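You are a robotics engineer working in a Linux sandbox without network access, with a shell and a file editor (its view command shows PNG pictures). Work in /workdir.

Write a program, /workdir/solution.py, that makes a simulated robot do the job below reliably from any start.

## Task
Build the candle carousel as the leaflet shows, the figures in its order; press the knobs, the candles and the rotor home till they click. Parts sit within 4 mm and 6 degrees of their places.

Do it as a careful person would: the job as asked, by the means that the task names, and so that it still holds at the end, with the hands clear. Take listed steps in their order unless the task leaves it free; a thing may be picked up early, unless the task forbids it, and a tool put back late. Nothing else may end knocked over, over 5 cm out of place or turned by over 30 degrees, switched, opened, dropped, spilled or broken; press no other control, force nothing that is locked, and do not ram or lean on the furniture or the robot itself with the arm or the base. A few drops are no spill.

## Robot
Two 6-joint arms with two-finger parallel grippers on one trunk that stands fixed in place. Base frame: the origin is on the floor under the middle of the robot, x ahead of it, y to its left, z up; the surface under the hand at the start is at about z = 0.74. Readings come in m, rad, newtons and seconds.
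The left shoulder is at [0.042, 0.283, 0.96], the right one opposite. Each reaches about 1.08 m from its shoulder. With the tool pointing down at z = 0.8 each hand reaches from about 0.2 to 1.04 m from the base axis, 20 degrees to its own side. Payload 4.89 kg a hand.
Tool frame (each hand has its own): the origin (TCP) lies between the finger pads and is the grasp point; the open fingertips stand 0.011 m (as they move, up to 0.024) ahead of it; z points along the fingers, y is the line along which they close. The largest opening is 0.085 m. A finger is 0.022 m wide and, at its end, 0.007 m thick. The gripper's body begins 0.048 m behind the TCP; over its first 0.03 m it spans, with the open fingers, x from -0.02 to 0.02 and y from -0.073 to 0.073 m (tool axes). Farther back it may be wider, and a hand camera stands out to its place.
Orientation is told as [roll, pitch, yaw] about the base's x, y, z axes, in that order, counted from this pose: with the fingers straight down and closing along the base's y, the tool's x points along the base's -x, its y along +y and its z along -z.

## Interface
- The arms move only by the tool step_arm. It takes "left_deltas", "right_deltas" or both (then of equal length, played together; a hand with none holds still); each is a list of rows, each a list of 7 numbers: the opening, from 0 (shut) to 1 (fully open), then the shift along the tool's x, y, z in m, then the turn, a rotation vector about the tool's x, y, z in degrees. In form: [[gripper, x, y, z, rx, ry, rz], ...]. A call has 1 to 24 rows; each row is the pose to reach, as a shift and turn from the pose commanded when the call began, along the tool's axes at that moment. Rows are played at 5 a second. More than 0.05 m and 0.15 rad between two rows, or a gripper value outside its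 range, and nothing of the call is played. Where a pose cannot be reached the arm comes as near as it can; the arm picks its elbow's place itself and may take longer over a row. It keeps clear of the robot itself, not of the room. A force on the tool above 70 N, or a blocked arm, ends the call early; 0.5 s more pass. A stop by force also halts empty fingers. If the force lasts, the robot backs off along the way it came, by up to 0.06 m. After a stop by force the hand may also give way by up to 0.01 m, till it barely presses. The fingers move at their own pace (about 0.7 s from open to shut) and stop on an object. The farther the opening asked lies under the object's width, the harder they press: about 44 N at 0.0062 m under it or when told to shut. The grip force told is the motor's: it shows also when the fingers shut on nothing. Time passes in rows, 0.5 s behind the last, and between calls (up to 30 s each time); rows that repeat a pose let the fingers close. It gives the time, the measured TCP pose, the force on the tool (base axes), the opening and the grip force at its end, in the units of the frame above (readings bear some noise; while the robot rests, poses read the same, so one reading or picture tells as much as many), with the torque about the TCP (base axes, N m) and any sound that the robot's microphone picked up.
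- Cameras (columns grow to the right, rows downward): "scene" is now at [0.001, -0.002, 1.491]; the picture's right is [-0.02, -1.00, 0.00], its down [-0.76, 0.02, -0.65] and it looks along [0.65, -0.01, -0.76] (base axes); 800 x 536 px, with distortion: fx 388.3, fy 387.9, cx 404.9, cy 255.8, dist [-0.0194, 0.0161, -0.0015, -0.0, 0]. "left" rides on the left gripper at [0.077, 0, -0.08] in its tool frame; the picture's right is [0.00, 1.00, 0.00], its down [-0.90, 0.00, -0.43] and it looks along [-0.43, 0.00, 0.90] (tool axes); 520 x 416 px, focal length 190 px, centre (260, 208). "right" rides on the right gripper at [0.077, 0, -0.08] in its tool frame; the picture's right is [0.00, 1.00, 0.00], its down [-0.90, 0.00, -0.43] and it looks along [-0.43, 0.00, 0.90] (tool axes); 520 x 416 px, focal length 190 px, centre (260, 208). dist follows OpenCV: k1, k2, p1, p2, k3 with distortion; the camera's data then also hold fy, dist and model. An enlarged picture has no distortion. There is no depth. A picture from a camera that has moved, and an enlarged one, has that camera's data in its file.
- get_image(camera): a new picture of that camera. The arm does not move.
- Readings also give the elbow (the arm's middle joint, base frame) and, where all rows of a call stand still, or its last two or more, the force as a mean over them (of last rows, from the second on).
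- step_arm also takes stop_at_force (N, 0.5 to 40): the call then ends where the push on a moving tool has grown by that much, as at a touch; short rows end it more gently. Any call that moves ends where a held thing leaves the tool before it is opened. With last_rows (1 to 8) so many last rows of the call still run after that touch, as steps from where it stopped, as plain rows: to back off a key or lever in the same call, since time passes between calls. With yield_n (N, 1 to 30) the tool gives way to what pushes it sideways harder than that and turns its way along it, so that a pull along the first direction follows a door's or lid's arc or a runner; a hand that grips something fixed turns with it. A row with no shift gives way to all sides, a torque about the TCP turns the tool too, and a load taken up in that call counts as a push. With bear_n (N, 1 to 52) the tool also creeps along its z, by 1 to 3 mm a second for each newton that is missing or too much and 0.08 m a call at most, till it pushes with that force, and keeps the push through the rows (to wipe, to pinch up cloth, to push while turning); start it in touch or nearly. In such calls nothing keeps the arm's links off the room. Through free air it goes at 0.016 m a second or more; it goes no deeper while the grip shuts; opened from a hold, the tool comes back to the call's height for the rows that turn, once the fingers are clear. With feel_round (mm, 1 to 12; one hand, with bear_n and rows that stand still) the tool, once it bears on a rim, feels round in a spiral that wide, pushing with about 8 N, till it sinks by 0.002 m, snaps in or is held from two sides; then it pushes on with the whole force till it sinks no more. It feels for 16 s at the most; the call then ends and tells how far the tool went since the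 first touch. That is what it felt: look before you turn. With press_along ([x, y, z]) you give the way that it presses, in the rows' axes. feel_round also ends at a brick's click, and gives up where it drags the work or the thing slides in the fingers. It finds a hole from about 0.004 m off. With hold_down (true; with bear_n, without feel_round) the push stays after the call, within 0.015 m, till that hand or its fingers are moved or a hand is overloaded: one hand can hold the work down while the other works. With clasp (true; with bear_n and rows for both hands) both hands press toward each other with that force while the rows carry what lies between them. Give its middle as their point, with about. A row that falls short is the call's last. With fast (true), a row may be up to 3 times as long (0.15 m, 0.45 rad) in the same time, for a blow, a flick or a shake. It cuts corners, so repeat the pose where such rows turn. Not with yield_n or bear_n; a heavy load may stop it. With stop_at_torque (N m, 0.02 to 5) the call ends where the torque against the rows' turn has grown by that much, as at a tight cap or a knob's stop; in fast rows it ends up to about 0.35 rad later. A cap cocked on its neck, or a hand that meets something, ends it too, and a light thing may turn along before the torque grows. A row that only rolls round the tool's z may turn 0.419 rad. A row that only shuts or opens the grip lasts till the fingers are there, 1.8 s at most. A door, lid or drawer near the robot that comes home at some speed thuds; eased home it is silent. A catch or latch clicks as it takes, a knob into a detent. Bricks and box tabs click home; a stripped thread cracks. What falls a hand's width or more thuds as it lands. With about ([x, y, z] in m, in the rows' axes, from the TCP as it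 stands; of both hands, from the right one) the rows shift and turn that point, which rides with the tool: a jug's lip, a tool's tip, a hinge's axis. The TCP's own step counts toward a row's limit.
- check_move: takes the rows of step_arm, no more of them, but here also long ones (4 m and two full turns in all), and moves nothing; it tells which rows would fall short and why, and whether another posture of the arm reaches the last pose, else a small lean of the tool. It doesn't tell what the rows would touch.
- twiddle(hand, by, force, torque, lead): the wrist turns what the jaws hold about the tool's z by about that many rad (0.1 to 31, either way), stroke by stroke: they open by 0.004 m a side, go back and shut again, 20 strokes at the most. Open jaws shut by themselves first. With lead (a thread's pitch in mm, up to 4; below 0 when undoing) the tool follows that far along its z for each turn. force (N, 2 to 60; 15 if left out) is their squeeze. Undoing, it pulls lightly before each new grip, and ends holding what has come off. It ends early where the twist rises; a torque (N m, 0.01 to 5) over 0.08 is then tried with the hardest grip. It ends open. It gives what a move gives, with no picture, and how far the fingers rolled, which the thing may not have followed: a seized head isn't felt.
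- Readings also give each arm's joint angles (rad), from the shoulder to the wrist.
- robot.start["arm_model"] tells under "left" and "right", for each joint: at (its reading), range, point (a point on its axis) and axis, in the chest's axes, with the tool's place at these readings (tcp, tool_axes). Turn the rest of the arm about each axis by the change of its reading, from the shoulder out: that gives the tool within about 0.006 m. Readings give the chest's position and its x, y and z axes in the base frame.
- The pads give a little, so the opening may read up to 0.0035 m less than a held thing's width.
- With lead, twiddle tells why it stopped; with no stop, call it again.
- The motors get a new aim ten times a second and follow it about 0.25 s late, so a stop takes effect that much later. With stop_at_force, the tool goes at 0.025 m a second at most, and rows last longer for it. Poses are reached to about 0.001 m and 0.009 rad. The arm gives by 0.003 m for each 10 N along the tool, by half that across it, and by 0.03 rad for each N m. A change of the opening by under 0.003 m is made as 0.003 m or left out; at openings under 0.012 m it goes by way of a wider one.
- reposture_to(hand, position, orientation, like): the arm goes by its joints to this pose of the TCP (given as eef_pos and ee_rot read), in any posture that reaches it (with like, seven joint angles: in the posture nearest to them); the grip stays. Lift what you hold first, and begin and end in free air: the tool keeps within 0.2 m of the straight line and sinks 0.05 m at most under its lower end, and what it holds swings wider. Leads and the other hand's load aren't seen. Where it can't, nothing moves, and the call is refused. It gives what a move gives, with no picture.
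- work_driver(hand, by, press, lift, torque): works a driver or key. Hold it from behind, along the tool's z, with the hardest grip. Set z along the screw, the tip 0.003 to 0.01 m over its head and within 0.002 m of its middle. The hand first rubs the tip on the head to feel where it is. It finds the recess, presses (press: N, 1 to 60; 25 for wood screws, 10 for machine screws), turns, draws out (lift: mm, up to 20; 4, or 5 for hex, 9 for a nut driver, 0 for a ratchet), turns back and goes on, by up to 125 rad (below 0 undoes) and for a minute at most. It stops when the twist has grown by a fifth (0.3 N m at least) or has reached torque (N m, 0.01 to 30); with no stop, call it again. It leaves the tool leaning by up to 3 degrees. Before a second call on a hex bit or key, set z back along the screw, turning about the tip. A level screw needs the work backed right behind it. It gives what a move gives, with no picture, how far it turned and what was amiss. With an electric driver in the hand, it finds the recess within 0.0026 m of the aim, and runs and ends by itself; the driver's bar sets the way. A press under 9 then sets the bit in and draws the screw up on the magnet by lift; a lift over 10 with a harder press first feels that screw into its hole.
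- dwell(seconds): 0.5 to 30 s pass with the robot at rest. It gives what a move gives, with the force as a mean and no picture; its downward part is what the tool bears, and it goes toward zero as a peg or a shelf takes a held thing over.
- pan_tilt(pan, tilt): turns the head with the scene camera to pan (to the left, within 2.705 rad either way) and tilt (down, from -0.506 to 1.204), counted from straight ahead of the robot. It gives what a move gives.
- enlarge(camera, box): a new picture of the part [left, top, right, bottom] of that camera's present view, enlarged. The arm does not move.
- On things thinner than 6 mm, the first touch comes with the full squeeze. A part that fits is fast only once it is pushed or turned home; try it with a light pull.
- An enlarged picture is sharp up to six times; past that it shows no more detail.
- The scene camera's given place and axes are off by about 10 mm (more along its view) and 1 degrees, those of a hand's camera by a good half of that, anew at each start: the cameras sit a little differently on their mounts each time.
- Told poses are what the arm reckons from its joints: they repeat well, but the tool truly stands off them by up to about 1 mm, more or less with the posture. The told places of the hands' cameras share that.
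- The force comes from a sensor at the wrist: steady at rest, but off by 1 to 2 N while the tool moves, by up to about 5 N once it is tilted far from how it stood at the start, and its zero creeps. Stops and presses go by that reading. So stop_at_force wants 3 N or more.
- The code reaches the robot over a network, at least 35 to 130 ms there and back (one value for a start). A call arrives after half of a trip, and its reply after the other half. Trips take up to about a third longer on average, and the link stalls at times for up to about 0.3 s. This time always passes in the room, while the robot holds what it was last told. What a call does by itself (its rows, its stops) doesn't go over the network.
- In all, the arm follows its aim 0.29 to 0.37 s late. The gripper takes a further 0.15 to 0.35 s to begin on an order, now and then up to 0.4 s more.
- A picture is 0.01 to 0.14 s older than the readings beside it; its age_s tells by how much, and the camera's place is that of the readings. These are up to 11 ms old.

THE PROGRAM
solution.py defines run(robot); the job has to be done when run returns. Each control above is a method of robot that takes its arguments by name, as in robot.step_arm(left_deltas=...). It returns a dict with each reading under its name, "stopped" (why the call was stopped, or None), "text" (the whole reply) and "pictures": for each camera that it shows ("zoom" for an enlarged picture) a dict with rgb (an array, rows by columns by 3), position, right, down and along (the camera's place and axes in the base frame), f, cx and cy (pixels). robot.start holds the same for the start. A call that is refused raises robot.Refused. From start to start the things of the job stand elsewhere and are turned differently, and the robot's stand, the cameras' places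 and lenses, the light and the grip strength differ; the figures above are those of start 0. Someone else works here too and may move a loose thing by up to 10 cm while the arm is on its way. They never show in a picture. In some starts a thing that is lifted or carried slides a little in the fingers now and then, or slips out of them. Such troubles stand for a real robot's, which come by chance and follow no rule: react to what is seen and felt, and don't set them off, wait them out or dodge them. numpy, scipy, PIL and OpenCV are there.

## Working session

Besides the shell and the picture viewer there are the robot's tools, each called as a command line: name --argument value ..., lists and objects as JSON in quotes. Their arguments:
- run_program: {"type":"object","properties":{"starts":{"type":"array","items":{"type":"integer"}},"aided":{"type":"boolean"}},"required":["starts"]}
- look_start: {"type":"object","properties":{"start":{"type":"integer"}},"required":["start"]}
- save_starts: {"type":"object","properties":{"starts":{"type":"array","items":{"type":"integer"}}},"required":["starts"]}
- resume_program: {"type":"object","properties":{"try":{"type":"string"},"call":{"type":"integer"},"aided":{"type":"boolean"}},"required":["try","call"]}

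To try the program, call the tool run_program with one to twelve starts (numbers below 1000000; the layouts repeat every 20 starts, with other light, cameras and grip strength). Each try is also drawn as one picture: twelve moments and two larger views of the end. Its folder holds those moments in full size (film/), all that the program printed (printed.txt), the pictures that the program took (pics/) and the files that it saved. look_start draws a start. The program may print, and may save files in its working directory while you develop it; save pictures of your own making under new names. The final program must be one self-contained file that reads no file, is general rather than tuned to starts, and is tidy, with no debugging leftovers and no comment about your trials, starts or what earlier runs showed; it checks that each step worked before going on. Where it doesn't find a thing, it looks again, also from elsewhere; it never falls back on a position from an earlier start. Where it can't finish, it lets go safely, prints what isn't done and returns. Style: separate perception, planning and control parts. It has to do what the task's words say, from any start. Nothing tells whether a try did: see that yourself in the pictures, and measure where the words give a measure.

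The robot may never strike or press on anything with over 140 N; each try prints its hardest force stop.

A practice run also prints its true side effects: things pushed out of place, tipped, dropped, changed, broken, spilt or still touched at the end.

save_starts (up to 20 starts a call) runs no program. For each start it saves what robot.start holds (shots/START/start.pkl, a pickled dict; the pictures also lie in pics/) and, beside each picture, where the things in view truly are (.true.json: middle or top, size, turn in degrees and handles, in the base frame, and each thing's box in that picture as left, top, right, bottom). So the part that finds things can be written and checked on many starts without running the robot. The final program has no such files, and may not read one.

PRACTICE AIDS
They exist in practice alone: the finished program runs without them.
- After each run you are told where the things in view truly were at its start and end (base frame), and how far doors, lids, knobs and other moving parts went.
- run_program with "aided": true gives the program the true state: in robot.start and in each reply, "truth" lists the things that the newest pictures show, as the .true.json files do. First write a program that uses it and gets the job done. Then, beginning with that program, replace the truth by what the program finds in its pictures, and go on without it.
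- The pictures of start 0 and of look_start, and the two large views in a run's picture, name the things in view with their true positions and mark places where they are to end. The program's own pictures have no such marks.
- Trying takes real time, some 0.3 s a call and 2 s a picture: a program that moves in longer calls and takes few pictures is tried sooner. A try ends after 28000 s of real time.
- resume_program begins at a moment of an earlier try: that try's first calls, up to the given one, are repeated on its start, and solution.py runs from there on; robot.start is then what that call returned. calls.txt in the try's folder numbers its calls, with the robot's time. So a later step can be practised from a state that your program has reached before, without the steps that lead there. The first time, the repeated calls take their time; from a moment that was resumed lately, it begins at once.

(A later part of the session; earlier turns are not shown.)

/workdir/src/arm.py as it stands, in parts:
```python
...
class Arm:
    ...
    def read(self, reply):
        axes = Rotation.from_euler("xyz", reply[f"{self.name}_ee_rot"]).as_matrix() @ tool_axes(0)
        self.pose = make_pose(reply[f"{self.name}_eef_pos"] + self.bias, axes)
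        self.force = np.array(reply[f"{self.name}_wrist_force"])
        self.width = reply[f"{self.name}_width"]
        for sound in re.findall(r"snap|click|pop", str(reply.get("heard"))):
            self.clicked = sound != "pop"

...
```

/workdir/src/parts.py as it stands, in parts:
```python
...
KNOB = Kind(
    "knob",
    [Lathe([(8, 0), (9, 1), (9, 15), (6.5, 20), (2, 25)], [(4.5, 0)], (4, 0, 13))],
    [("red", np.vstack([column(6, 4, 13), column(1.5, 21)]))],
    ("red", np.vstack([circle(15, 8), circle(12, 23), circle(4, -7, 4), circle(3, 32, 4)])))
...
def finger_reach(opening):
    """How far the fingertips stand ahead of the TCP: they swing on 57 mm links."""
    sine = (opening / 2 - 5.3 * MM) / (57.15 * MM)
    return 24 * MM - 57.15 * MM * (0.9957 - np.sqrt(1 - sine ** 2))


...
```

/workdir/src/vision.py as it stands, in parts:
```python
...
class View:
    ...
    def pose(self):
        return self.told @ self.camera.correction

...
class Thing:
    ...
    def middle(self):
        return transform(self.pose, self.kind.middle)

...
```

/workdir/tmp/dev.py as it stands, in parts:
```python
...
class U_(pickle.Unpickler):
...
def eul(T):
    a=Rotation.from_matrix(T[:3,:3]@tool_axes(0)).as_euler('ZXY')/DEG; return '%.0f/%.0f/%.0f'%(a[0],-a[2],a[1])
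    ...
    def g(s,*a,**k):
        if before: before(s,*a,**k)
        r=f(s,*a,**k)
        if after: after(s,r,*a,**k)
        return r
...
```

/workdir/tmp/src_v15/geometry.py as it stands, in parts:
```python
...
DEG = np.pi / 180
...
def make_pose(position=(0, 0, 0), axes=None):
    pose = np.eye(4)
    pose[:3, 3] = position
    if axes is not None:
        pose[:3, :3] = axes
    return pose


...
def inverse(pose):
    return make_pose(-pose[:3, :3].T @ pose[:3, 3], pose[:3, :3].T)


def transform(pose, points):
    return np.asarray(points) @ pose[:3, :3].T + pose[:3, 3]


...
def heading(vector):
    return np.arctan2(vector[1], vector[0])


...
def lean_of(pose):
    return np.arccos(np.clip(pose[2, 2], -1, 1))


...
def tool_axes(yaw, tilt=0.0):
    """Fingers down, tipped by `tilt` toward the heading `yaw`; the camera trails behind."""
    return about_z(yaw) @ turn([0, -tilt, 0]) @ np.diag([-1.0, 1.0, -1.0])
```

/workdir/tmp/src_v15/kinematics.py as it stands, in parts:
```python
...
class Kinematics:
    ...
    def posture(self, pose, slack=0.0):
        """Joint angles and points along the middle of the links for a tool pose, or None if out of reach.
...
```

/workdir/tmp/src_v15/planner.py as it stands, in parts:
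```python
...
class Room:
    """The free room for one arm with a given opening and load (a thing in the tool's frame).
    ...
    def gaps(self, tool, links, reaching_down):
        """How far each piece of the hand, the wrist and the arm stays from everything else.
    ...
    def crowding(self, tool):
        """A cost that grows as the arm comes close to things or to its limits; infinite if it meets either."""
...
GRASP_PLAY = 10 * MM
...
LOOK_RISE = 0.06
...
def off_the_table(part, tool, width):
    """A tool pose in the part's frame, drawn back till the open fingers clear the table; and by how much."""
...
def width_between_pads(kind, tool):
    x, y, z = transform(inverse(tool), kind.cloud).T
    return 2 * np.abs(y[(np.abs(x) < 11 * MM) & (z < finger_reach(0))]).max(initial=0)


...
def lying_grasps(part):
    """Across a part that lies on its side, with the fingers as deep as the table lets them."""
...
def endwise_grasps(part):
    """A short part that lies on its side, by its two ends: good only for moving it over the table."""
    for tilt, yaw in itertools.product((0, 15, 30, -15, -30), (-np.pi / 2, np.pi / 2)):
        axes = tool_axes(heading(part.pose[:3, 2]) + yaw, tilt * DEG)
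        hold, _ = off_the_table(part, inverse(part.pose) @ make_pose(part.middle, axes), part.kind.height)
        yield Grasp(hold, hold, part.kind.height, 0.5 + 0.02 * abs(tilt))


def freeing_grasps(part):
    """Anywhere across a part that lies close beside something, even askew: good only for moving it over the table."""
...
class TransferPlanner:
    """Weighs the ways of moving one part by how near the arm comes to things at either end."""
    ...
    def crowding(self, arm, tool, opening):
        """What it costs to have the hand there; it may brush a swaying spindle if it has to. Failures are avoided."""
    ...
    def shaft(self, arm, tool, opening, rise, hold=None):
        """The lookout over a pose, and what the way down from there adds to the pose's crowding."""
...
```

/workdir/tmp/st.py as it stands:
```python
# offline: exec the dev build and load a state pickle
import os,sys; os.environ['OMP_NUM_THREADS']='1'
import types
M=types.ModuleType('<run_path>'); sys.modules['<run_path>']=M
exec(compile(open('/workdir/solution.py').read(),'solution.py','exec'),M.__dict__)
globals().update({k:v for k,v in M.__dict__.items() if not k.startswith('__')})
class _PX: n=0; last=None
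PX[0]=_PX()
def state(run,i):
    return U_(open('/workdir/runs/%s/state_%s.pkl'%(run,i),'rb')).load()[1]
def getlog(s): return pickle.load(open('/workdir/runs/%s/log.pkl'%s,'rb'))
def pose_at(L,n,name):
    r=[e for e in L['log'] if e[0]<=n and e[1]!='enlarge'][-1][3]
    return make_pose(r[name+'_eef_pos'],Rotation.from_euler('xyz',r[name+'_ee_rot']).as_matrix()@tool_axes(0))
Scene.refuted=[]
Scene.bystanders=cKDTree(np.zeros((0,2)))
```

```bash
cd /workdir && cat tmp/dev.py
```

```text
# ---- development footer (never in the final file)
import pickle, sys, time, traceback, io
np.set_printoptions(precision=1,suppress=True,linewidth=200)
DEV=dict(resume=None,stop=None,verbose=True)
KINDS={k.name:k for k in list(globals().values()) if isinstance(k,Kind)}
class Proxy:
    def __init__(s,robot,n=0): s._r=robot; s.n=n; s.start=robot.start; s.Refused=robot.Refused; s.log=[]; s.last=None; s.pics={}
    def __getattr__(s,name):
        f=getattr(s._r,name)
        def call(**kw):
            r=f(**kw); s.n+=1; s.last=r
            for p in r.get('pictures',{}).values(): p['n']=s.n; s.pics[s.n]=cv2.imencode('.jpg',p['rgb'][...,::-1],[cv2.IMWRITE_JPEG_QUALITY,98,cv2.IMWRITE_JPEG_SAMPLING_FACTOR,cv2.IMWRITE_JPEG_SAMPLING_FACTOR_444])[1]
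            s.log.append((s.n,name,kw,{k:({c:{a:b for a,b in p.items() if a!='rgb'} for c,p in v.items()} if k=='pictures' else v) for k,v in r.items()}))
            if name not in('enlarge','get_image'):
                odd=[l for l in r['text'].split('\n') if not l.startswith(('t:','left_','right_','chest','head pan','left joints','right joints'))]
                odd=[l for l in odd if 'by as much as was asked' not in l and not l.startswith(('hardest press','stops so far'))]
                if odd: say('  !',' | '.join(odd)[:400])
            return r
        return call
PX=[None]; FITS=[]
def say(*a): print('[%d]'%PX[0].n,*a)
class P_(pickle.Pickler):
    def persistent_id(s,o):
        if isinstance(o,Proxy): return 'robot'
        if isinstance(o,Kind): return 'k'+o.name
        if isinstance(o,Step): return 's%d'%LEAFLET.index(o)
        if isinstance(o,type) and globals().get(o.__name__) is o: return 'c'+o.__name__
class U_(pickle.Unpickler):
    def persistent_load(s,p): return PX[0] if p=='robot' else KINDS[p[1:]] if p[0]=='k' else LEAFLET[int(p[1:])] if p[0]=='s' else globals()[p[1:]]
def dvec(a,b): return np.r_[(b[:3,3]-a[:3,3])*1000,turn_vector(b[:3,:3]@a[:3,:3].T)/DEG]
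def eul(T):
    a=Rotation.from_matrix(T[:3,:3]@tool_axes(0)).as_euler('ZXY')/DEG; return '%.0f/%.0f/%.0f'%(a[0],-a[2],a[1])
_vinit=View.__init__
def vinit(s,picture,camera,opening,load=None):
    _vinit(s,picture,camera,opening,load); s.rec=dict(n=picture.get('n'),pic={k:v for k,v in picture.items() if k!='rgb'},opening=opening,load=load and (load.kind.name,load.pose))
View.__init__=vinit
def vrec(v): return dict(v.rec,mount=v.camera.mount,corr=v.camera.correction.copy(),tone=v.camera.table_tone)
_fit=fit
def fit(thing,views,freedom,start=None,slack=1.5*MM,others=()):
    r=_fit(thing,views,freedom,start,slack,others); who=sys._getframe(1).f_code.co_name
    if who=='measure_seated': thing=sys._getframe(1).f_locals['part']
    if len(views)<15 and who!='recalibrate' and sys._getframe(2).f_code.co_name!='<genexpr>':
        FITS.append(dict(n=PX[0].n,who=who,kind=thing.kind.name,prior=thing.pose,start=start,pose=r.pose,q=r.quality,freedom=freedom,slack=slack,views=[vrec(v) for v in views],others=[(o.kind.name,o.pose) for o in others]))
        if DEV['verbose']: say('  fit#%d'%(len(FITS)-1),who,thing.kind.name,'q%.2f'%r.quality,dvec(thing.pose,r.pose))
    return r
_cal=calibrate
def calibrate(views,base,*a):
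    r=_cal(views,base,*a); camera=views[0].camera
    if len(views)<10:
        FITS.append(dict(n=PX[0].n,who='cal',kind='base',prior=base.pose,pose=r.pose,q=r.quality,views=[vrec(v) for v in views],others=[]))
        say('  cal',len(views),'q%.2f'%r.quality,dvec(base.pose,r.pose),dvec(np.eye(4),camera.correction))
    return r
def wrap_method(cls,name,before=None,after=None):
    f=getattr(cls,name)
    def g(s,*a,**k):
        if before: before(s,*a,**k)
        r=f(s,*a,**k)
        if after: after(s,r,*a,**k)
        return r
    setattr(cls,name,g)
def where(s): return (inverse(W[0].scene.base.pose)@s.carried.pose)[:3,3]*1000
wrap_method(Arm,'sink',after=lambda s,r,*a:say('  sink',r,'F',s.force,'part',where(s)))
def after_play(s,r,poses,**o):
    if DEV['verbose'] and s.load and (o.get('stop_at_force')==6 or not r) or sys._getframe(2).f_code.co_name=='press':
        h=vis(s.pose)
        if s.load and W[0].scene: h=(inverse(W[0].scene.base.pose)@s.carried.pose)[:3,3]*1000
        say('  play',len(poses),o.get('stop_at_force',''),r,'F',s.force,'w%.1f'%(s.width*1000),'err',dvec(s.aim,s.pose)[:3],'part',h)
wrap_method(Arm,'play',after=after_play)
wrap_method(Builder,'plan',after=lambda s,r,part,*a:r and say(' plan',part.kind.name,r.arm.name,'pick',eul(part.pose@r.grasp.pick),'place',eul(r.goal@r.grasp.hold),'cost %.1f'%r.cost,'' if r.to_seat else 'STAGING'))
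class Halt(BaseException): pass
def before_build(s,step):
    i=LEAFLET.index(step); say('STEP',i,step.kind.name,'t=%.0f'%PX[0].last['t'] if PX[0].last and 't' in PX[0].last else '')
    with open('state_%d.pkl'%i,'wb') as f: P_(f).dump((PX[0].n,s))
    if DEV['stop']==i: raise Halt
wrap_method(Builder,'build',before=before_build,after=lambda s,r,step:step in s.scene.built and say(' built',step.kind.name,dvec(np.eye(4),inverse(s.scene.seat(step))@s.scene.built[step].pose)[:3],'lean %.1f'%(lean_of(s.scene.built[step].pose)/DEG)))
W=[None]
def after_watch(s,r,arm,step,*a):
    T=s.scene.built[step.host].pose; out=unit(T[:3,:3]@(np.array(step.place)*(1,1,0))); d=((arm.carried.pose if arm.load else s.scene.seat(step))-s.scene.seat(step))[:3,3]*1000
    say('  peg tipped %.1f'%(r*1000),'fig out/on/up',np.array([d@out,d@np.cross(T[:3,2],out),d@T[:3,2]-10]),'lean %.1f'%(lean_of(T)/DEG),'z %.1f'%(vis(T)[2]))
wrap_method(Builder,'watch_peg',after=after_watch)
_open=Scene.open_steps.fget
Scene.open_steps=property(lambda s:[x for x in _open(s) if DEV.get('only') is None or LEAFLET.index(x) in DEV['only']])
def vis(T): return (inverse(W[0].scene.base.pose)@T)[:3,3]*1000
wrap_method(Scene,'is_home',after=lambda s,r,step:say('  home' if r else '  NOT HOME',step.kind.name,dvec(np.eye(4),inverse(s.seat(step))@s.built[step].pose)))
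wrap_method(Scene,'undo',before=lambda s,step:say('  UNDO',step.kind.name))
wrap_method(Builder,'press_from_above',after=lambda s,r,step:say('  TOP PRESS',step.kind.name,r.clicked))
NREC=[0]
def before_recover(s,trouble):
    NREC[0]+=1
    with open('state_r%d.pkl'%NREC[0],'wb') as f: P_(f).dump((PX[0].n,s))
    if NREC[0]>DEV.get('maxrec',99): raise Halt
def after_recover(s,r,trouble):
    say(' recovered; loose:','WANTED' if s.scene.wanted and not s.working_arm.load else '',[k.name for k in s.scene.wanted])
    if DEV.get('halt_lost') and s.scene.wanted and not s.working_arm.load: raise Halt
wrap_method(Job,'recover',before=before_recover,after=after_recover)
STOCK=[]
def before_stock(s,views,*a):
    STOCK.append(1)
    with open('stock_%d.pkl'%len(STOCK),'wb') as f: P_(f).dump((PX[0].n,(s,[vrec(v) for v in views])))
wrap_method(Scene,'take_stock',before=before_stock)
def after_confirm(s,r,part,views):
    new=[t for t in s.loose if t.kind is part.kind and np.linalg.norm(t.middle-part.middle)<.02]
    say('  CONFIRM',part.kind.name,len(views),(part.middle*1000).round(),'lean %.0f q%.2f'%(lean_of(part.pose)/DEG,part.quality),'->',[((t.middle*1000).round().tolist(),round(lean_of(t.pose)/DEG),round(float(t.quality),2)) for t in new])
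    with open('confirm_%d.pkl'%PX[0].n,'wb') as f: P_(f).dump((PX[0].n,(s,part,[vrec(v) for v in views])))
wrap_method(Scene,'confirm',after=after_confirm)
wrap_method(Builder,'__init__',after=lambda s,r,*a:W.__setitem__(0,s))
SLIP={}; RNG=[None]; NSLIP=Counter()
def after_grip(s,r,arm,part,grasp):
    k=part.kind.name; SLIP.pop(arm,None)
    if RNG[0].random()<DEV.get('slip',0) and k in DEV.get('slip_kinds',[k]) and NSLIP[k]<DEV.get('slip_max',1)*sum(x.kind is part.kind for x in LEAFLET):
        SLIP[arm]=int(RNG[0].integers(*DEV.get('slip_rows',(3,15)))); NSLIP[k]+=1
wrap_method(Builder,'grip',after=after_grip)
_play=Arm.play
def play(s,poses,**o):
    if s.load and s in SLIP:
        k=SLIP[s]
        if k>=len(poses): SLIP[s]-=len(poses)
        else:
            del SLIP[s]; d=s.deltas(poses[:k+3])
            for row in d[s.name+'_deltas'][k:]: row[0]=min(1,(s.width+.008)/FULL_OPENING)
            s.read(s.robot.step_arm(**d)); s.aim=s.pose; part,s.load=s.carried,None
            say('  FORCED SLIP',part.kind.name,(part.middle*1000).round())
            raise Slip(f"the {part.kind.name} slipped out of the fingers",part)
    return _play(s,poses,**o)
Arm.play=play
_run=run
def run(robot):
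    PX[0]=px=Proxy(robot); t0=time.time(); out=sys.stdout; sys.stdout=buf=io.StringIO()
    RNG[0]=np.random.default_rng(int(robot.start['pictures']['scene']['rgb'].sum())+DEV.get('seed',0))
    try:
        if DEV.get('exp'): DEV['exp'](px)
        elif DEV['resume']:
            d,i=DEV['resume']; px.n,w=U_(open('/workdir/runs/%s/state_%d.pkl'%(d,i),'rb')).load(); W[0]=w
            w.work(); w.finish()
        else: _run(px)
    except Halt: pass
    except Exception:
        print('Error',traceback.format_exc()[-DEV.get('tb',300):]); P_(open('state_err.pkl','wb')).dump((px.n,W[0]))
    if PX[0].last: print('END t=%.0f'%max(e[3].get('t',0) for e in px.log), 'open',[x.kind.name for x in W[0].scene.open_steps] if W[0].scene else None)
    sys.stdout=out; print(''.join(l for l in buf.getvalue().splitlines(True) if any(w in l for w in DEV.get('keys',('!','Trouble','Error','Not done','NOT'))))[-700:]); open('full.txt','w').write(buf.getvalue())
    print('real %.0f s, cpu %.0f, calls %d, pics %d'%(time.time()-t0,time.process_time(),px.n,len(px.pics)))
    pickle.dump(dict(log=px.log,pics=px.pics,fits=FITS,start={k:v for k,v in px.start.items() if k!='pictures'}),open('log.pkl','wb'))
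def peek(arm,tag):
    if not DEV.get('peek') or not arm.load or arm.load.kind.name not in DEV['peek'] or abs(arm.pose[2,2])>.8: return
    px=PX[0]; p=px.start['pictures']['scene']; T=told_pose(p); foot=arm.carried.pose[:3,3]
    l=transform(inverse(T),foot+UP*.02); u,v=l[:2]/l[2]*p['f']+(p['cx'],p['cy'])
    r=px._r.enlarge(camera='scene',box=[int(u-66),int(v-44),int(u+67),int(v+45)]); px.n+=1
    cv2.imwrite('peek_%d.jpg'%px.n,r['pictures']['zoom']['rgb'][...,::-1])
    tr=[t for t in r.get('truth',[]) if arm.load.kind.name in str(t) or 'bearing' in str(t)]
    say('  PEEK',tag,'model mid',(arm.carried.middle*1000).round(1),'foot',(foot*1000).round(1),str(tr)[:600])
wrap_method(Arm,'sink',before=lambda s,*a:peek(s,'hover'),after=lambda s,r,*a:peek(s,'sunk'))
_off=Scene.off_axis
def off_axis(s,step):
    if step not in s.built: return 0.0
    r=_off(s,step); say('  OFF AXIS %.1f'%(r*1000),vis(make_pose(s.built[step].middle))[:2],'bar',vis(s.built[CROSSBAR_STEP].pose)[:2] if CROSSBAR_STEP in s.built else None); return r+DEV.get('off_extra',0)
Scene.off_axis=off_axis
wrap_method(Builder,'right_rotor',after=lambda s,r:say('  RIGHTED rotor'))
wrap_method(Scene,'find_seated',after=lambda s,r,step,*a:step in s.built and say('  SEATED AFTER ALL',step.kind.name))
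```

```bash
cd /workdir && ./mk "DEV['keys']=('Trouble','Error','NOT','END','TOP','WANTED','Not done','RIGHTED','AFTER ALL'); DEV['maxrec']=14" && grep -n "CONFIRM\|FORCED\|Trouble\| plan \|built \|UNDO\|NOT HOME\| ! \|OFF AXIS" runs/047_start93/full.txt | tail -32; cat > tmp/h1.py <<'EOF'
exec(open('/workdir/tmp/st.py').read())
w=state('047_start93','r5'); sc=w.scene
part=[p for p in sc.loose if p.kind is KNOB][0]
print('knob',part.middle*1000,'axis',part.pose[:3,2]*100,'lean',lean_of(part.pose)/DEG)
for s in sc.stands: print('stand',s.pose[:3,3]*1000,heading(s.pose[:3,0])/DEG, 'knob in stand frame',transform(inverse(s.pose),part.middle)*1000)
print('base',sc.base.middle*1000)
print('clutter near',(np.linalg.norm(sc.clutter[:,:2]-part.middle[:2],axis=1)<.1).sum())
pl=TransferPlanner(w.arms,sc,part)
for name,gs in (('lying',list(lying_grasps(part))),('end',list(endwise_grasps(part))),('free',list(freeing_grasps(part)))):
    for arm in w.arms:
        reach=[g for g in gs if arm.kinematics.posture(part.pose@g.pick) is not None]
        ok=[g for g in reach if pl.crowding(arm,part.pose@g.pick,g.opening)<np.inf]
        sh=[g for g in ok if pl.shaft(arm,part.pose@g.pick,g.opening,LOOK_RISE)[1]<np.inf]
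        print(name,arm.name,len(gs),len(reach),len(ok),len(sh),[(eul(part.pose@g.pick),round(pl.crowding(arm,part.pose@g.pick,g.opening),1)) for g in ok[:8]])
EOF
python tmp/h1.py
```

```text
3234 lines
21:[93]  plan spindle left pick -71/15/0 place -75/15/0 cost 0.3 
37:[128]  built spindle [-0.1  0.3 -0. ] lean 4.1
39:[128]  plan turntable left pick 82/35/0 place -8/39/0 cost 1.0 
57:[169]  built turntable [-0.3  0.3  0. ] lean 3.2
59:[169]  plan gnome right pick 90/25/0 place 15/27/-2 cost 2.1 
134:[229]  built gnome [ 0.6 -0.5 -0. ] lean 6.5
136:[229]  plan snowman right pick 135/25/0 place -90/25/7 cost 2.5 
202:Trouble: there is no room to look.
221:Trouble: the spindle has keeled over.
236:[347]  plan fir right pick 60/35/0 place 121/29/-4 cost 1.3 
311:[406]  built fir [ 0.2  0.4 -0. ] lean 4.8
313:[406]  plan post right pick 49/-0/0 place 46/0/0 cost 0.3 
328:[441]  built post [-0.1  0.   0. ] lean 0.1
330:[441]  plan post right pick -41/-0/0 place -45/-0/0 cost 0.3 
345:[476]  built post [ 0.3 -0.3  0. ] lean 0.1
347:[476]  plan crossbar right pick 76/-0/0 place 91/0/0 cost 0.4 
380:[528]  built crossbar [-0.  -0.6  0. ] lean 0.9
382:[528]  plan knob right pick 116/-10/0 place 16/81/1 cost 1.0 
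409:[561]   ! heard: snap
413:[570]  built knob [ 0.3 -1.   0. ] lean 1.5
415:[570]  plan knob right pick 139/-0/-8 place 135/-0/0 cost 2.5 STAGING
434:Trouble: the knob has been moved.
474:[633]   CONFIRM knob 1 [ 989. -164.  749.] lean 78 q0.89 -> [([991.0, -164.0, 747.0], 91, 1.0)]
477:Trouble: there is no way to get at the knob.
487:Trouble: there is no way to get at the knob.
497:Trouble: there is no way to get at the knob.
507:Trouble: there is no way to get at the knob.
517:Trouble: there is no way to get at the knob.
527:Trouble: there is no way to get at the knob.
537:Trouble: there is no way to get at the knob.
547:Trouble: there is no way to get at the knob.
557:Trouble: there is no way to get at the knob.
knob [ 990.6 -163.7  746.7] axis [-67.7  73.6  -2.5] lean 91.45518759001342
stand [966.4  74.9 742.1] 0.211070206475858 knob in stand frame [  23.4 -238.6    4.6]
stand [ 665.4 -538.9  742.5] -179.86147722559647 knob in stand frame [-326.2 -374.5    4.1]
base [662.7  77.  756.1]
clutter near 0
lying right 38 16 0 0 []
lying left 38 0 0 0 []
end right 10 4 0 0 []
end left 10 0 0 0 []
free right 102 18 0 0 []
free left 102 0 0 0 []
```

```bash
cd /workdir && cat src/kinematics.py
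```

```text
from scene import *
# ======================================================================================
# Planning, part 1: the arm's postures.
# ======================================================================================

# Beyond these joint angles, or with its wrist nearer to the trunk, an arm may meet the robot itself.
SELF_CLEAR_LIMITS = (0.87, np.inf, 2.65, 4.1, np.inf, np.inf)
TRUNK_ROOM = 0.2


class Kinematics:
    """Elbow-up postures of one arm, measured from the model that the robot tells."""

    def __init__(self, model, chest):
        points, axes = np.array(model["point"]) + chest, np.array(model["axis"])
        self.root, self.side = points[0], np.sign(points[0, 1])
        self.upper_arm, self.forearm = (np.linalg.norm(np.cross(points[b] - points[a], axes[1]))
                                        for a, b in ((1, 3), (3, 4)))
        self.offset, self.shoulder = ((points[joint] - points[0]) @ axes[1] for joint in (6, 1))
        self.wrist = abs((points[6] - points[5]) @ axes[5])
        self.tool = abs((model["tcp"] + chest - points[5]) @ axes[6])
        self.limits = np.delete(np.array(model["range"]), 2, axis=0) + (0.12, -0.12)
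        self.limits[:, 1] = np.minimum(self.limits[:, 1], SELF_CLEAR_LIMITS)

    def posture(self, pose, slack=0.0):
        """Joint angles and points along the middle of the links for a tool pose, or None if out of reach.

        slack: how far the limits are stretched, in radians.
        """
        along = pose[:3, 2]
        centre = pose[:3, 3] - self.tool * along
        span = np.linalg.norm((centre - self.root)[:2])
        if span < 2 * abs(self.offset) or np.hypot(*centre[:2]) < TRUNK_ROOM * (1 - slack):
            return None
        azimuth = heading(centre - self.root) - np.arcsin(self.offset / span)
        ahead, across = about_z(azimuth).T[:2]
        if abs(along @ across) > np.sin(0.96 + slack):
            return None
        swivel = unit(np.cross(along, across))
        wrist = centre - self.wrist * swivel - self.offset * across
        out, rise = (wrist - self.root) @ ahead, (wrist - self.root)[2]
        cosine = (out ** 2 + rise ** 2 - self.upper_arm ** 2 - self.forearm ** 2) / (2 * self.upper_arm * self.forearm)
        if abs(cosine) > np.cos(0.245 - slack):
            return None
        bend = np.arccos(cosine)
        lift = np.arctan2(out, rise) - np.arctan2(self.forearm * np.sin(bend), self.upper_arm + self.forearm * cosine)
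        joints = np.array([-self.side * azimuth, lift, bend, lift + bend + np.arctan2(swivel[2], swivel @ ahead),
                           np.arccos(-self.side * along @ across),
                           -self.side * np.arctan2(swivel @ pose[:3, 1], -swivel @ pose[:3, 0])])
        if np.any(joints < self.limits[:, 0] - slack) or np.any(joints > self.limits[:, 1] + slack):
            return None
        elbow = self.root + self.upper_arm * (np.sin(lift) * ahead + np.cos(lift) * UP)
        inward = np.sign(self.offset) * across
        knee = centre - self.wrist * swivel
        beside = self.shoulder * across - 0.015 * UP
        links = [(self.root + beside, elbow + beside, 14), (elbow, wrist, 14), (wrist - 0.03 * inward, knee, 7),
                 (knee - 0.035 * swivel, centre, 6), (centre - 0.035 * along, centre + 0.06 * along, 4)]
        return joints, np.vstack([np.linspace(*link) for link in links])

    def reaches(self, pose):
        """Whether a pose is at most a little beyond the limits that plans keep to."""
        return self.posture(pose, 0.1) is not None

    def leeway(self, joints):
        """How far a posture is from the nearest limit."""
        return min((joints - self.limits[:, 0]).min(), (self.limits[:, 1] - joints).min(), joints[2] - 0.25)
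```

```bash
cd /workdir && cat > tmp/h2.py <<'EOF'
exec(open('/workdir/tmp/st.py').read())
w=state('047_start93','r5'); sc=w.scene
part=[p for p in sc.loose if p.kind is KNOB][0]
pl=TransferPlanner(w.arms,sc,part); arm=w.arms[0]
res=[]
for yaw in range(-180,180,15):
  for tilt in range(-60,61,10):
    for roll in range(-45,46,15):
        axes=Rotation.from_euler('ZXY',np.array([yaw,roll,-tilt])*DEG).as_matrix()@tool_axes(0)
        hold=inverse(part.pose)@make_pose(part.middle-.014*axes[:,2],axes)
        wd=width_between_pads(KNOB,hold)
        hold,back=off_the_table(part,hold,wd)
        tool=part.pose@hold
        if transform(inverse(tool),part.middle)[2]>finger_reach(wd)-.0015: continue
        c=pl.crowding(arm,tool,wd+GRASP_PLAY)
        if c<np.inf:
            res.append((round(c,1),yaw,tilt,roll,round(wd*1000),round(np.degrees(np.arcsin(abs(hold[2,1])))),round(pl.shaft(arm,tool,wd+GRASP_PLAY,LOOK_RISE)[1],1)))
for r in sorted(res)[:40]: print(r)
print(len(res))
EOF
python tmp/h2.py
```

```text
0
```

```bash
cd /workdir && cat > tmp/h2.py <<'EOF'
exec(open('/workdir/tmp/st.py').read())
w=state('047_start93','r5'); sc=w.scene
part=[p for p in sc.loose if p.kind is KNOB][0]
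pl=TransferPlanner(w.arms,sc,part); arm=w.arms[0]
res=[]
for yaw in range(-180,180,15):
  for tilt in range(-70,71,10):
    for roll in range(-60,61,10):
        axes=Rotation.from_euler('ZXY',np.array([yaw,roll,-tilt])*DEG).as_matrix()@tool_axes(0)
        hold=inverse(part.pose)@make_pose(part.middle-.014*axes[:,2],axes)
        wd=width_between_pads(KNOB,hold)
        hold,back=off_the_table(part,hold,wd)
        tool=part.pose@hold
        bite=finger_reach(wd)-transform(inverse(tool),part.middle)[2]
        if bite<-.003: continue
        p=arm.kinematics.posture(tool)
        if p is None: continue
        g=Room(pl.firm,sc.floor,arm.kinematics,wd+GRASP_PLAY).gaps(tool,p[1],True)
        res.append((round(float(-g.min()*1000),1),int(g.argmin()),yaw,tilt,roll,round(wd*1000),round(np.degrees(np.arcsin(abs(hold[2,1])))),round(float(bite*1000),1),(tool[:3,2]*100).round().tolist()))
for r in sorted(res)[:30]: print(r)
print(len(res))
print(arm.kinematics.limits, arm.kinematics.upper_arm, arm.kinematics.forearm, arm.kinematics.wrist, arm.kinematics.tool, arm.kinematics.offset, arm.kinematics.shoulder, arm.kinematics.root)
EOF
python tmp/h2.py
```

```text
(-0.0, 0, -60, 30, 10, 21, 13, -1.6, [38.0, -36.0, -85.0])
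(-0.0, 0, -45, 30, 0, 19, 2, 2.8, [35.0, -35.0, -87.0])
(-0.0, 0, -45, 40, 0, 19, 2, 1.1, [45.0, -45.0, -77.0])
(-0.0, 0, -30, 30, -10, 23, 17, -1.7, [36.0, -38.0, -85.0])
(-0.0, 0, -30, 40, 0, 23, 17, 1.3, [56.0, -32.0, -77.0])
(-0.0, 0, 120, -30, -10, 21, 13, -1.6, [38.0, -36.0, -85.0])
(-0.0, 0, 135, -50, 0, 19, 2, -0.9, [54.0, -54.0, -64.0])
(-0.0, 0, 135, -40, 0, 19, 2, 1.1, [45.0, -45.0, -77.0])
(-0.0, 0, 135, -30, 0, 19, 2, 2.8, [35.0, -35.0, -87.0])
(-0.0, 0, 150, -40, 0, 23, 17, 1.3, [56.0, -32.0, -77.0])
(-0.0, 0, 150, -30, 10, 23, 17, -1.7, [36.0, -38.0, -85.0])
(2.7, 13, -15, 30, -10, 27, 32, -1.9, [44.0, -27.0, -85.0])
(2.7, 13, 165, -30, 10, 27, 32, -1.9, [44.0, -27.0, -85.0])
(3.3, 2, -45, 50, 0, 19, 2, -0.9, [54.0, -54.0, -64.0])
(6.4, 13, -45, 30, 10, 18, 2, -1.5, [46.0, -25.0, -85.0])
(6.4, 13, 135, -30, -10, 18, 2, -1.5, [46.0, -25.0, -85.0])
(8.3, 13, -30, 30, 0, 23, 17, 3.0, [43.0, -25.0, -87.0])
(8.3, 13, 150, -30, 0, 23, 17, 3.0, [43.0, -25.0, -87.0])
(9.1, 13, -15, 10, 20, 26, 30, -2.4, [25.0, 28.0, -93.0])
(9.1, 13, 165, -10, -20, 26, 30, -2.4, [25.0, 28.0, -93.0])
(9.4, 13, -75, -10, 20, 25, 26, -2.3, [28.0, 25.0, -93.0])
(9.4, 13, 105, 10, -20, 25, 26, -2.3, [28.0, 25.0, -93.0])
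(10.0, 13, -30, 10, 20, 22, 16, -1.9, [32.0, 20.0, -93.0])
(10.0, 13, 150, -10, -20, 22, 16, -1.9, [32.0, 20.0, -93.0])
(10.2, 13, -60, 0, 20, 22, 12, 0.1, [30.0, 17.0, -94.0])
(10.2, 13, -45, 0, 20, 19, 2, 0.5, [24.0, 24.0, -94.0])
(10.2, 13, 120, 0, -20, 22, 12, 0.1, [30.0, 17.0, -94.0])
(10.2, 13, 135, 0, -20, 19, 2, 0.5, [24.0, 24.0, -94.0])
(10.3, 13, -105, -20, 10, 30, 57, -0.0, [25.0, 29.0, -93.0])
(10.3, 13, -90, -10, 20, 28, 40, -2.7, [34.0, 17.0, -93.0])
184
[[-2.8  0.9]
 [-1.5  1.8]
 [ 0.2  2.6]
 [-1.   4.1]
 [-2.8  2.8]
 [-2.9  2.9]] 0.42501387544025854 0.39197652557683865 0.10000730000000002 0.24213148999999998 0.13396665000000002 0.13803254999999998 [ 0.1 -0.4  1. ]
```

```bash
cd /workdir && cat > tmp/h3.py <<'EOF'
exec(open('/workdir/tmp/st.py').read())
np.set_printoptions(precision=0)
w=state('047_start93','r5'); sc=w.scene
part=[p for p in sc.loose if p.kind is KNOB][0]
pl=TransferPlanner(w.arms,sc,part); arm=w.arms[0]
for yaw,tilt,roll in ((-45,0,20),(-45,10,20),(-30,30,0),(-45,20,15),(-45,15,25)):
        axes=Rotation.from_euler('ZXY',np.array([yaw,roll,-tilt])*DEG).as_matrix()@tool_axes(0)
        hold=inverse(part.pose)@make_pose(part.middle-.014*axes[:,2],axes)
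        wd=width_between_pads(KNOB,hold)
        hold,back=off_the_table(part,hold,wd)
        tool=part.pose@hold
        p=arm.kinematics.posture(tool)
        if p is None: print('unreach');continue
        d,i=pl.firm.query(p[1]); k=d.argmin()
        print(yaw,tilt,roll,'link',k,p[1][k]*1000,'obst',pl.firm.data[i[k]]*1000,d[k]*1000,p[0]/DEG, Room(pl.firm,sc.floor,arm.kinematics,wd+GRASP_PLAY).gaps(tool,p[1],True)*1000)
EOF
python tmp/h3.py
```

```text
-45 0 20 link 19 [ 609. -383. 1041.] obst [ 612. -380. 1006.] 34.79446056927677 [  4.  73.  34. 122.  77.  51.] [ 29.  78.   2.  18.  30.  36.  28.  46.  76.  75.  46.  33.  22. -10.]
-45 10 20 link 20 [ 622. -359. 1038.] obst [ 612. -360. 1006.] 33.257149599955625 [  6.  70.  43. 134.  86.  54.] [ 11.  57.   3.  13.  30.  35.  27.  44.  72.  70.  35.  16.   4. -12.]
-30 30 0 link 19 [ 597. -299. 1021.] obst [ 609. -329. 1004.] 36.73449432832529 [ 13.  74.  37. 134. 110.  39.] [ 0.  3.  0.  3. 36. 40. 25. 21.  3.  2. 26. 14.  0. -8.]
-45 20 15 link 20 [ 620. -325. 1031.] obst [ 612. -329. 1006.] 26.12061096520051 [ 10.  71.  42. 136.  98.  56.] [  0.  29.   1.   7.  30.  34.  26.  31.  71.  70.  32.  11.   0. -19.]
-45 15 25 link 21 [ 634. -354. 1022.] obst [ 612. -350. 1006.] 27.01741509640177 [  7.  67.  51. 147.  87.  56.] [  2.  55.   8.  19.  30.  34.  22.  37.  66.  64.  28.   5.   4. -18.]
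```

```bash
cd /workdir && grep -n -B22 -A8 "TOP PRESS" runs/047_start94/full.txt | cut -c1-220 | head -80
```

```text
361-[482]   fit#223 sharpen knob q0.43 [ 0.9 -0.3 -1.2  0.   0.   0.4]
362-[482]   fit#224 sharpen knob q0.38 [ 0.7 -0.6  0.3 -0.  -0.  -0.5]
363-[482]   fit#225 sharpen knob q0.33 [ 1.2 -0.1 -1.  -0.   0.  -3.8]
364-[482]   fit#226 sharpen knob q0.31 [-0.1 -1.1 -0.6  0.  -0.   4.7]
365-[482]   fit#227 sharpen knob q0.26 [ 1.6 -0.9  0.3  0.   0.   4.2]
366-[482]   fit#228 sharpen knob q0.36 [ 0.3 -1.  -0.4  0.  -0.   2.5]
367-[482]   fit#229 sharpen knob q0.41 [ 0.5  0.3  0.8  0.  -0.   0.5]
368-[482]   fit#230 sharpen knob q0.29 [-0.1  0.6 -1.2  0.   0.   4.8]
369-[482]   fit#231 measure_resting knob q0.77 [-0.  -0.1 -0.2 -0.2  0.2  0.1]
370-[485]   fit#232 take knob q0.98 [-0.4  0.6 -0.3  0.  -0.  -0.4]
371-[485]   fit#233 take knob q0.74 [-0.2  0.4  1.2 -0.  -0.  -0.4]
372-[487]   fit#234 measure_gripped knob q0.91 [-0.2 -0.1 -0.2 -0.   0.  -0. ]
373-[494]   fit#235 measure_seated post q0.82 [ 0.1 -0.1  0.  -0.2 -0.1 -0. ]
374-[496]   fit#236 refined knob q0.94 [-0.  -0.1 -0.  -0.2  0.  -0. ]
375-[496]   fit#237 refined knob q0.95 [-0.1 -0.6 -0.1 -2.1  0.2 -0. ]
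376-[505]   sink True F [-0.8  2.1  4.5] part [ 73.3   1.2 159.7]
377-[506]   play 2 6 True F [-0.8  2.   4.1] w18.0 err [ 0.6 -0.1 -0.3] part [ 74.4   0.4 156.6]
378-[507]   play 7 6 False F [-0.6  1.7  5.8] w18.0 err [0.6 0.  0. ] part [ 74.3   0.5 155. ]
379-[522]   fit#238 measure_seated post q0.89 [ 0.2 -0.3 -0.  -0.5  0.1 -0. ]
380-[522]   fit#239 measure_seated knob q0.98 [-0.9 -1.3 -1.1  0.1  0.1 -0. ]
381-[522]   home knob [  0.6  -1.5  -1.1  -0.4  -0.1 -75. ]
382-[525]   ! heard: snap | stopped in row 2 (right hand): the force on the tool passed its limit at 70 N (the readings are from after the stop); the commanded pose is now the measured one
383:[526]   TOP PRESS knob True
384-[532]   fit#240 sharpen base q0.95 [-0.1 -0.1 -0.2 -0.   0.   0. ]
385-[532]   fit#241 measure_seated post q0.32 [ 0.4 -0.   0.   2.9 -2.2 -0. ]
386-Trouble: the post is not where it was put.
387-[543]   fit#242 sharpen base q0.88 [ 0.2 -0.3  0.2  0.   0.  -0. ]
388-[543]   fit#243 measure_seated spindle q0.53 [-0.  -0.8  0.   0.3 -1.3  0. ]
389-[543]   fit#244 measure_seated turntable q0.75 [0.3 0.9 0.  2.4 1.7 0.2]
390-[543]   fit#245 measure_seated post q0.78 [ 0.1  0.5  0.   3.7 -1.3 -0. ]
391-[543]   fit#246 measure_seated post q0.82 [ 0.1 -0.1  0.   2.  -0.5  0. ]
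```

```bash
cd /workdir && cat tmp/calls.py; python tmp/calls.py 047_start94 505 528 | cut -c1-260; sed -n 391,412p runs/047_start94/full.txt | cut -c1-200; grep -h "TOP PRESS" runs/04*/full.txt | wc -l;  grep -h "limit at 70" runs/04*/full.txt | cut -c1-100
```

```text
import pickle,numpy as np,sys
np.set_printoptions(precision=3,suppress=True,linewidth=200)
L=pickle.load(open('/workdir/runs/%s/log.pkl'%sys.argv[1],'rb')); lo,hi=int(sys.argv[2]),int(sys.argv[3])
for n,name,kw,r in L['log']:
    if lo<=n<=hi and name=='step_arm':
        h=[k for k in kw if k.endswith('deltas')][0].split('_')[0]
        print(n,h,len(kw[h+'_deltas']),'t%.1f'%r['t'],np.round(r[h+'_eef_pos'],4),np.round(np.degrees(r[h+'_ee_rot']),1),'F',np.round(r[h+'_wrist_force'],1),'w%.1f'%(r[h+'_width']*1e3),'last',np.round(kw[h+'_deltas'][-1],3),(r['stopped'] or '')[:60])
    elif lo<=n<=hi and name!='enlarge': print(n,name,kw,r['stopped'])
505 right 1 t685.8 [ 0.638 -0.098  0.922] [  0.2 -59.9 -95.8] F [-0.8  2.1  4.5] w18.0 last [0.    0.001 0.    0.001 0.    0.    0.   ] 
506 right 2 t686.9 [ 0.638 -0.099  0.919] [  0.2 -59.9 -95.8] F [-0.8  2.   4.1] w18.0 last [0.    0.002 0.001 0.002 0.    0.    0.   ] 
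507 right 7 t688.8 [ 0.638 -0.099  0.918] [  0.1 -59.9 -95.7] F [-0.6  1.7  5.8] w18.0 last [0.    0.006 0.    0.003 0.    0.    0.   ] stopped in row 6 (right hand): the force on the tool changed
508 right 2 t689.9 [ 0.638 -0.099  0.917] [  0.2 -60.1 -95.8] F [-0.6  1.7 10.1] w18.0 last [ 0.     0.001 -0.     0.001  0.     0.     0.   ] 
509 right 2 t691.1 [ 0.639 -0.099  0.917] [  0.3 -60.2 -95.8] F [-0.6  1.4 13. ] w18.0 last [ 0.     0.001 -0.     0.001  0.     0.     0.   ] 
510 right 2 t692.4 [ 0.639 -0.099  0.917] [  0.3 -60.2 -95.8] F [-0.4  1.6 15.2] w18.0 last [ 0.     0.001 -0.     0.001  0.     0.     0.   ] 
511 right 2 t693.5 [ 0.638 -0.099  0.917] [  0.5 -60.4 -95.9] F [-0.4  2.4 20.8] w18.0 last [ 0.     0.001 -0.     0.001  0.     0.     0.   ] 
512 right 2 t694.7 [ 0.638 -0.099  0.916] [  0.6 -60.5 -96. ] F [ 0.   2.1 22.1] w18.0 last [ 0.     0.001 -0.     0.001  0.     0.     0.   ] 
513 right 2 t695.9 [ 0.639 -0.099  0.914] [  0.  -60.4 -95.5] F [-0.3  1.8 21.6] w17.3 last [ 0.     0.001 -0.     0.001  0.     0.     0.   ] 
514 right 1 t696.8 [ 0.639 -0.099  0.914] [  0.  -60.3 -95.5] F [-0.2  1.7 16.3] w17.3 last [ 0.    -0.002  0.    -0.001  0.     0.     0.   ] 
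515 right 1 t698.6 [ 0.639 -0.099  0.915] [  0.  -60.3 -95.5] F [0.3 1.8 3.9] w24.1 last [0.286 0.    0.    0.    0.    0.    0.   ] 
516 right 4 t700.3 [ 0.638 -0.099  0.941] [  0.1 -59.8 -95.6] F [0.  2.3 3.6] w24.1 last [ 0.286 -0.026  0.    -0.015  0.     0.     0.   ] 
517 right 9 t703.1 [ 0.603 -0.096  0.965] [  0.1 -59.8 -95.6] F [-0.4  1.5  4.4] w24.1 last [ 0.286 -0.022 -0.035 -0.013  0.     0.     0.   ] 
520 right 3 t704.7 [ 0.673 -0.103  0.966] [  0.  -59.8 -95.5] F [-0.9  2.2  4.6] w24.1 last [ 0.286 -0.     0.07  -0.    -0.003 -0.009  0.007] 
523 right 22 t710.9 [ 0.637 -0.117  0.962] [  0.   0. -15.] F [ 0.2 -0.2  0.6] w0.0 last [  0.     -0.006  -0.034   0.017 -41.727  49.367 -72.616] 
524 right 12 t714.3 [ 0.637 -0.117  0.941] [  0.   0. -15.] F [-0.2 -0.5  2. ] w0.0 last [ 0.     0.     0.     0.024  0.     0.    -0.003] stopped in row 12 (right hand): the force on the tool change
525 right 2 t715.5 [ 0.637 -0.117  0.942] [  0.   -0.1 -15. ] F [ 0.1 -0.2  1.2] w0.0 last [0.    0.    0.    0.001 0.    0.    0.   ] stopped in row 2 (right hand): the force on the tool passed 
526 right 3 t716.9 [ 0.636 -0.117  0.957] [  0.   0. -15.] F [0.3 0.  1. ] w0.0 last [ 0.     0.    -0.    -0.016 -0.     0.115 -0.011] 
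527 right 9 t719.5 [ 0.628 -0.151  0.982] [  0.   0. -15.] F [0.  0.4 0.5] w0.0 last [ 0.     0.    -0.035 -0.025  0.     0.     0.   ] 
[543]   fit#246 measure_seated post q0.82 [ 0.1 -0.1  0.   2.  -0.5  0. ]
[543]   fit#247 measure_seated crossbar q0.41 [-0.9 -2.5 -0.   0.8 -0.3  1.2]
[543]   fit#248 measure_seated knob q0.77 [-0.8  1.3  0.   0.9 -0.3 -0. ]
[543]  recovered; loose:  []
[543] STEP 10 knob 
[543]  plan knob right pick 77/15/0 place 60/-0/0 cost 2.1 STAGING
[547]   fit#249 sharpen knob q0.00 [0. 0. 0. 0. 0. 0.]
[547]   fit#250 sharpen knob q0.05 [-0.3  2.9  0.1  0.  -0.   1.7]
[547]   fit#251 sharpen knob q0.04 [-3.1  1.8  0.1  0.   0.   0.6]
[547]   fit#252 sharpen knob q0.04 [-2.1  1.9 -0.  -0.  -0.   2.3]
[547]   fit#253 sharpen knob q0.00 [0. 0. 0. 0. 0. 0.]
[547]   fit#254 sharpen knob q0.00 [0. 0. 0. 0. 0. 0.]
[547]   fit#255 sharpen knob q0.00 [0. 0. 0. 0. 0. 0.]
[547]   fit#256 sharpen knob q0.00 [0. 0. 0. 0. 0. 0.]
[547]   fit#257 sharpen knob q0.00 [-0.5  1.8  0.1  0.   0.   0.7]
[547]   fit#258 sharpen knob q0.04 [ 0.7  1.9  0.  -0.  -0.   1.1]
[547]   fit#259 sharpen knob q0.04 [-2.3  1.7  0.1 -0.   0.  -1.1]
[547]   fit#260 sharpen knob q0.07 [ 0.8  2.5  0.1  0.   0.  -5.1]
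[547]   fit#261 sharpen knob q0.04 [-0.5  2.7 -0.   0.   0.  -1. ]
[547]   fit#262 sharpen knob q0.00 [0. 0. 0. 0. 0. 0.]
[547]   fit#263 sharpen knob q0.00 [0. 0. 0. 0. 0. 0.]
[547]   fit#264 sharpen knob q0.00 [0. 0. 0. 0. 0. 0.]
7
[525]   ! heard: snap | stopped in row 2 (right hand): the force on the tool passed its limit at 70 
```

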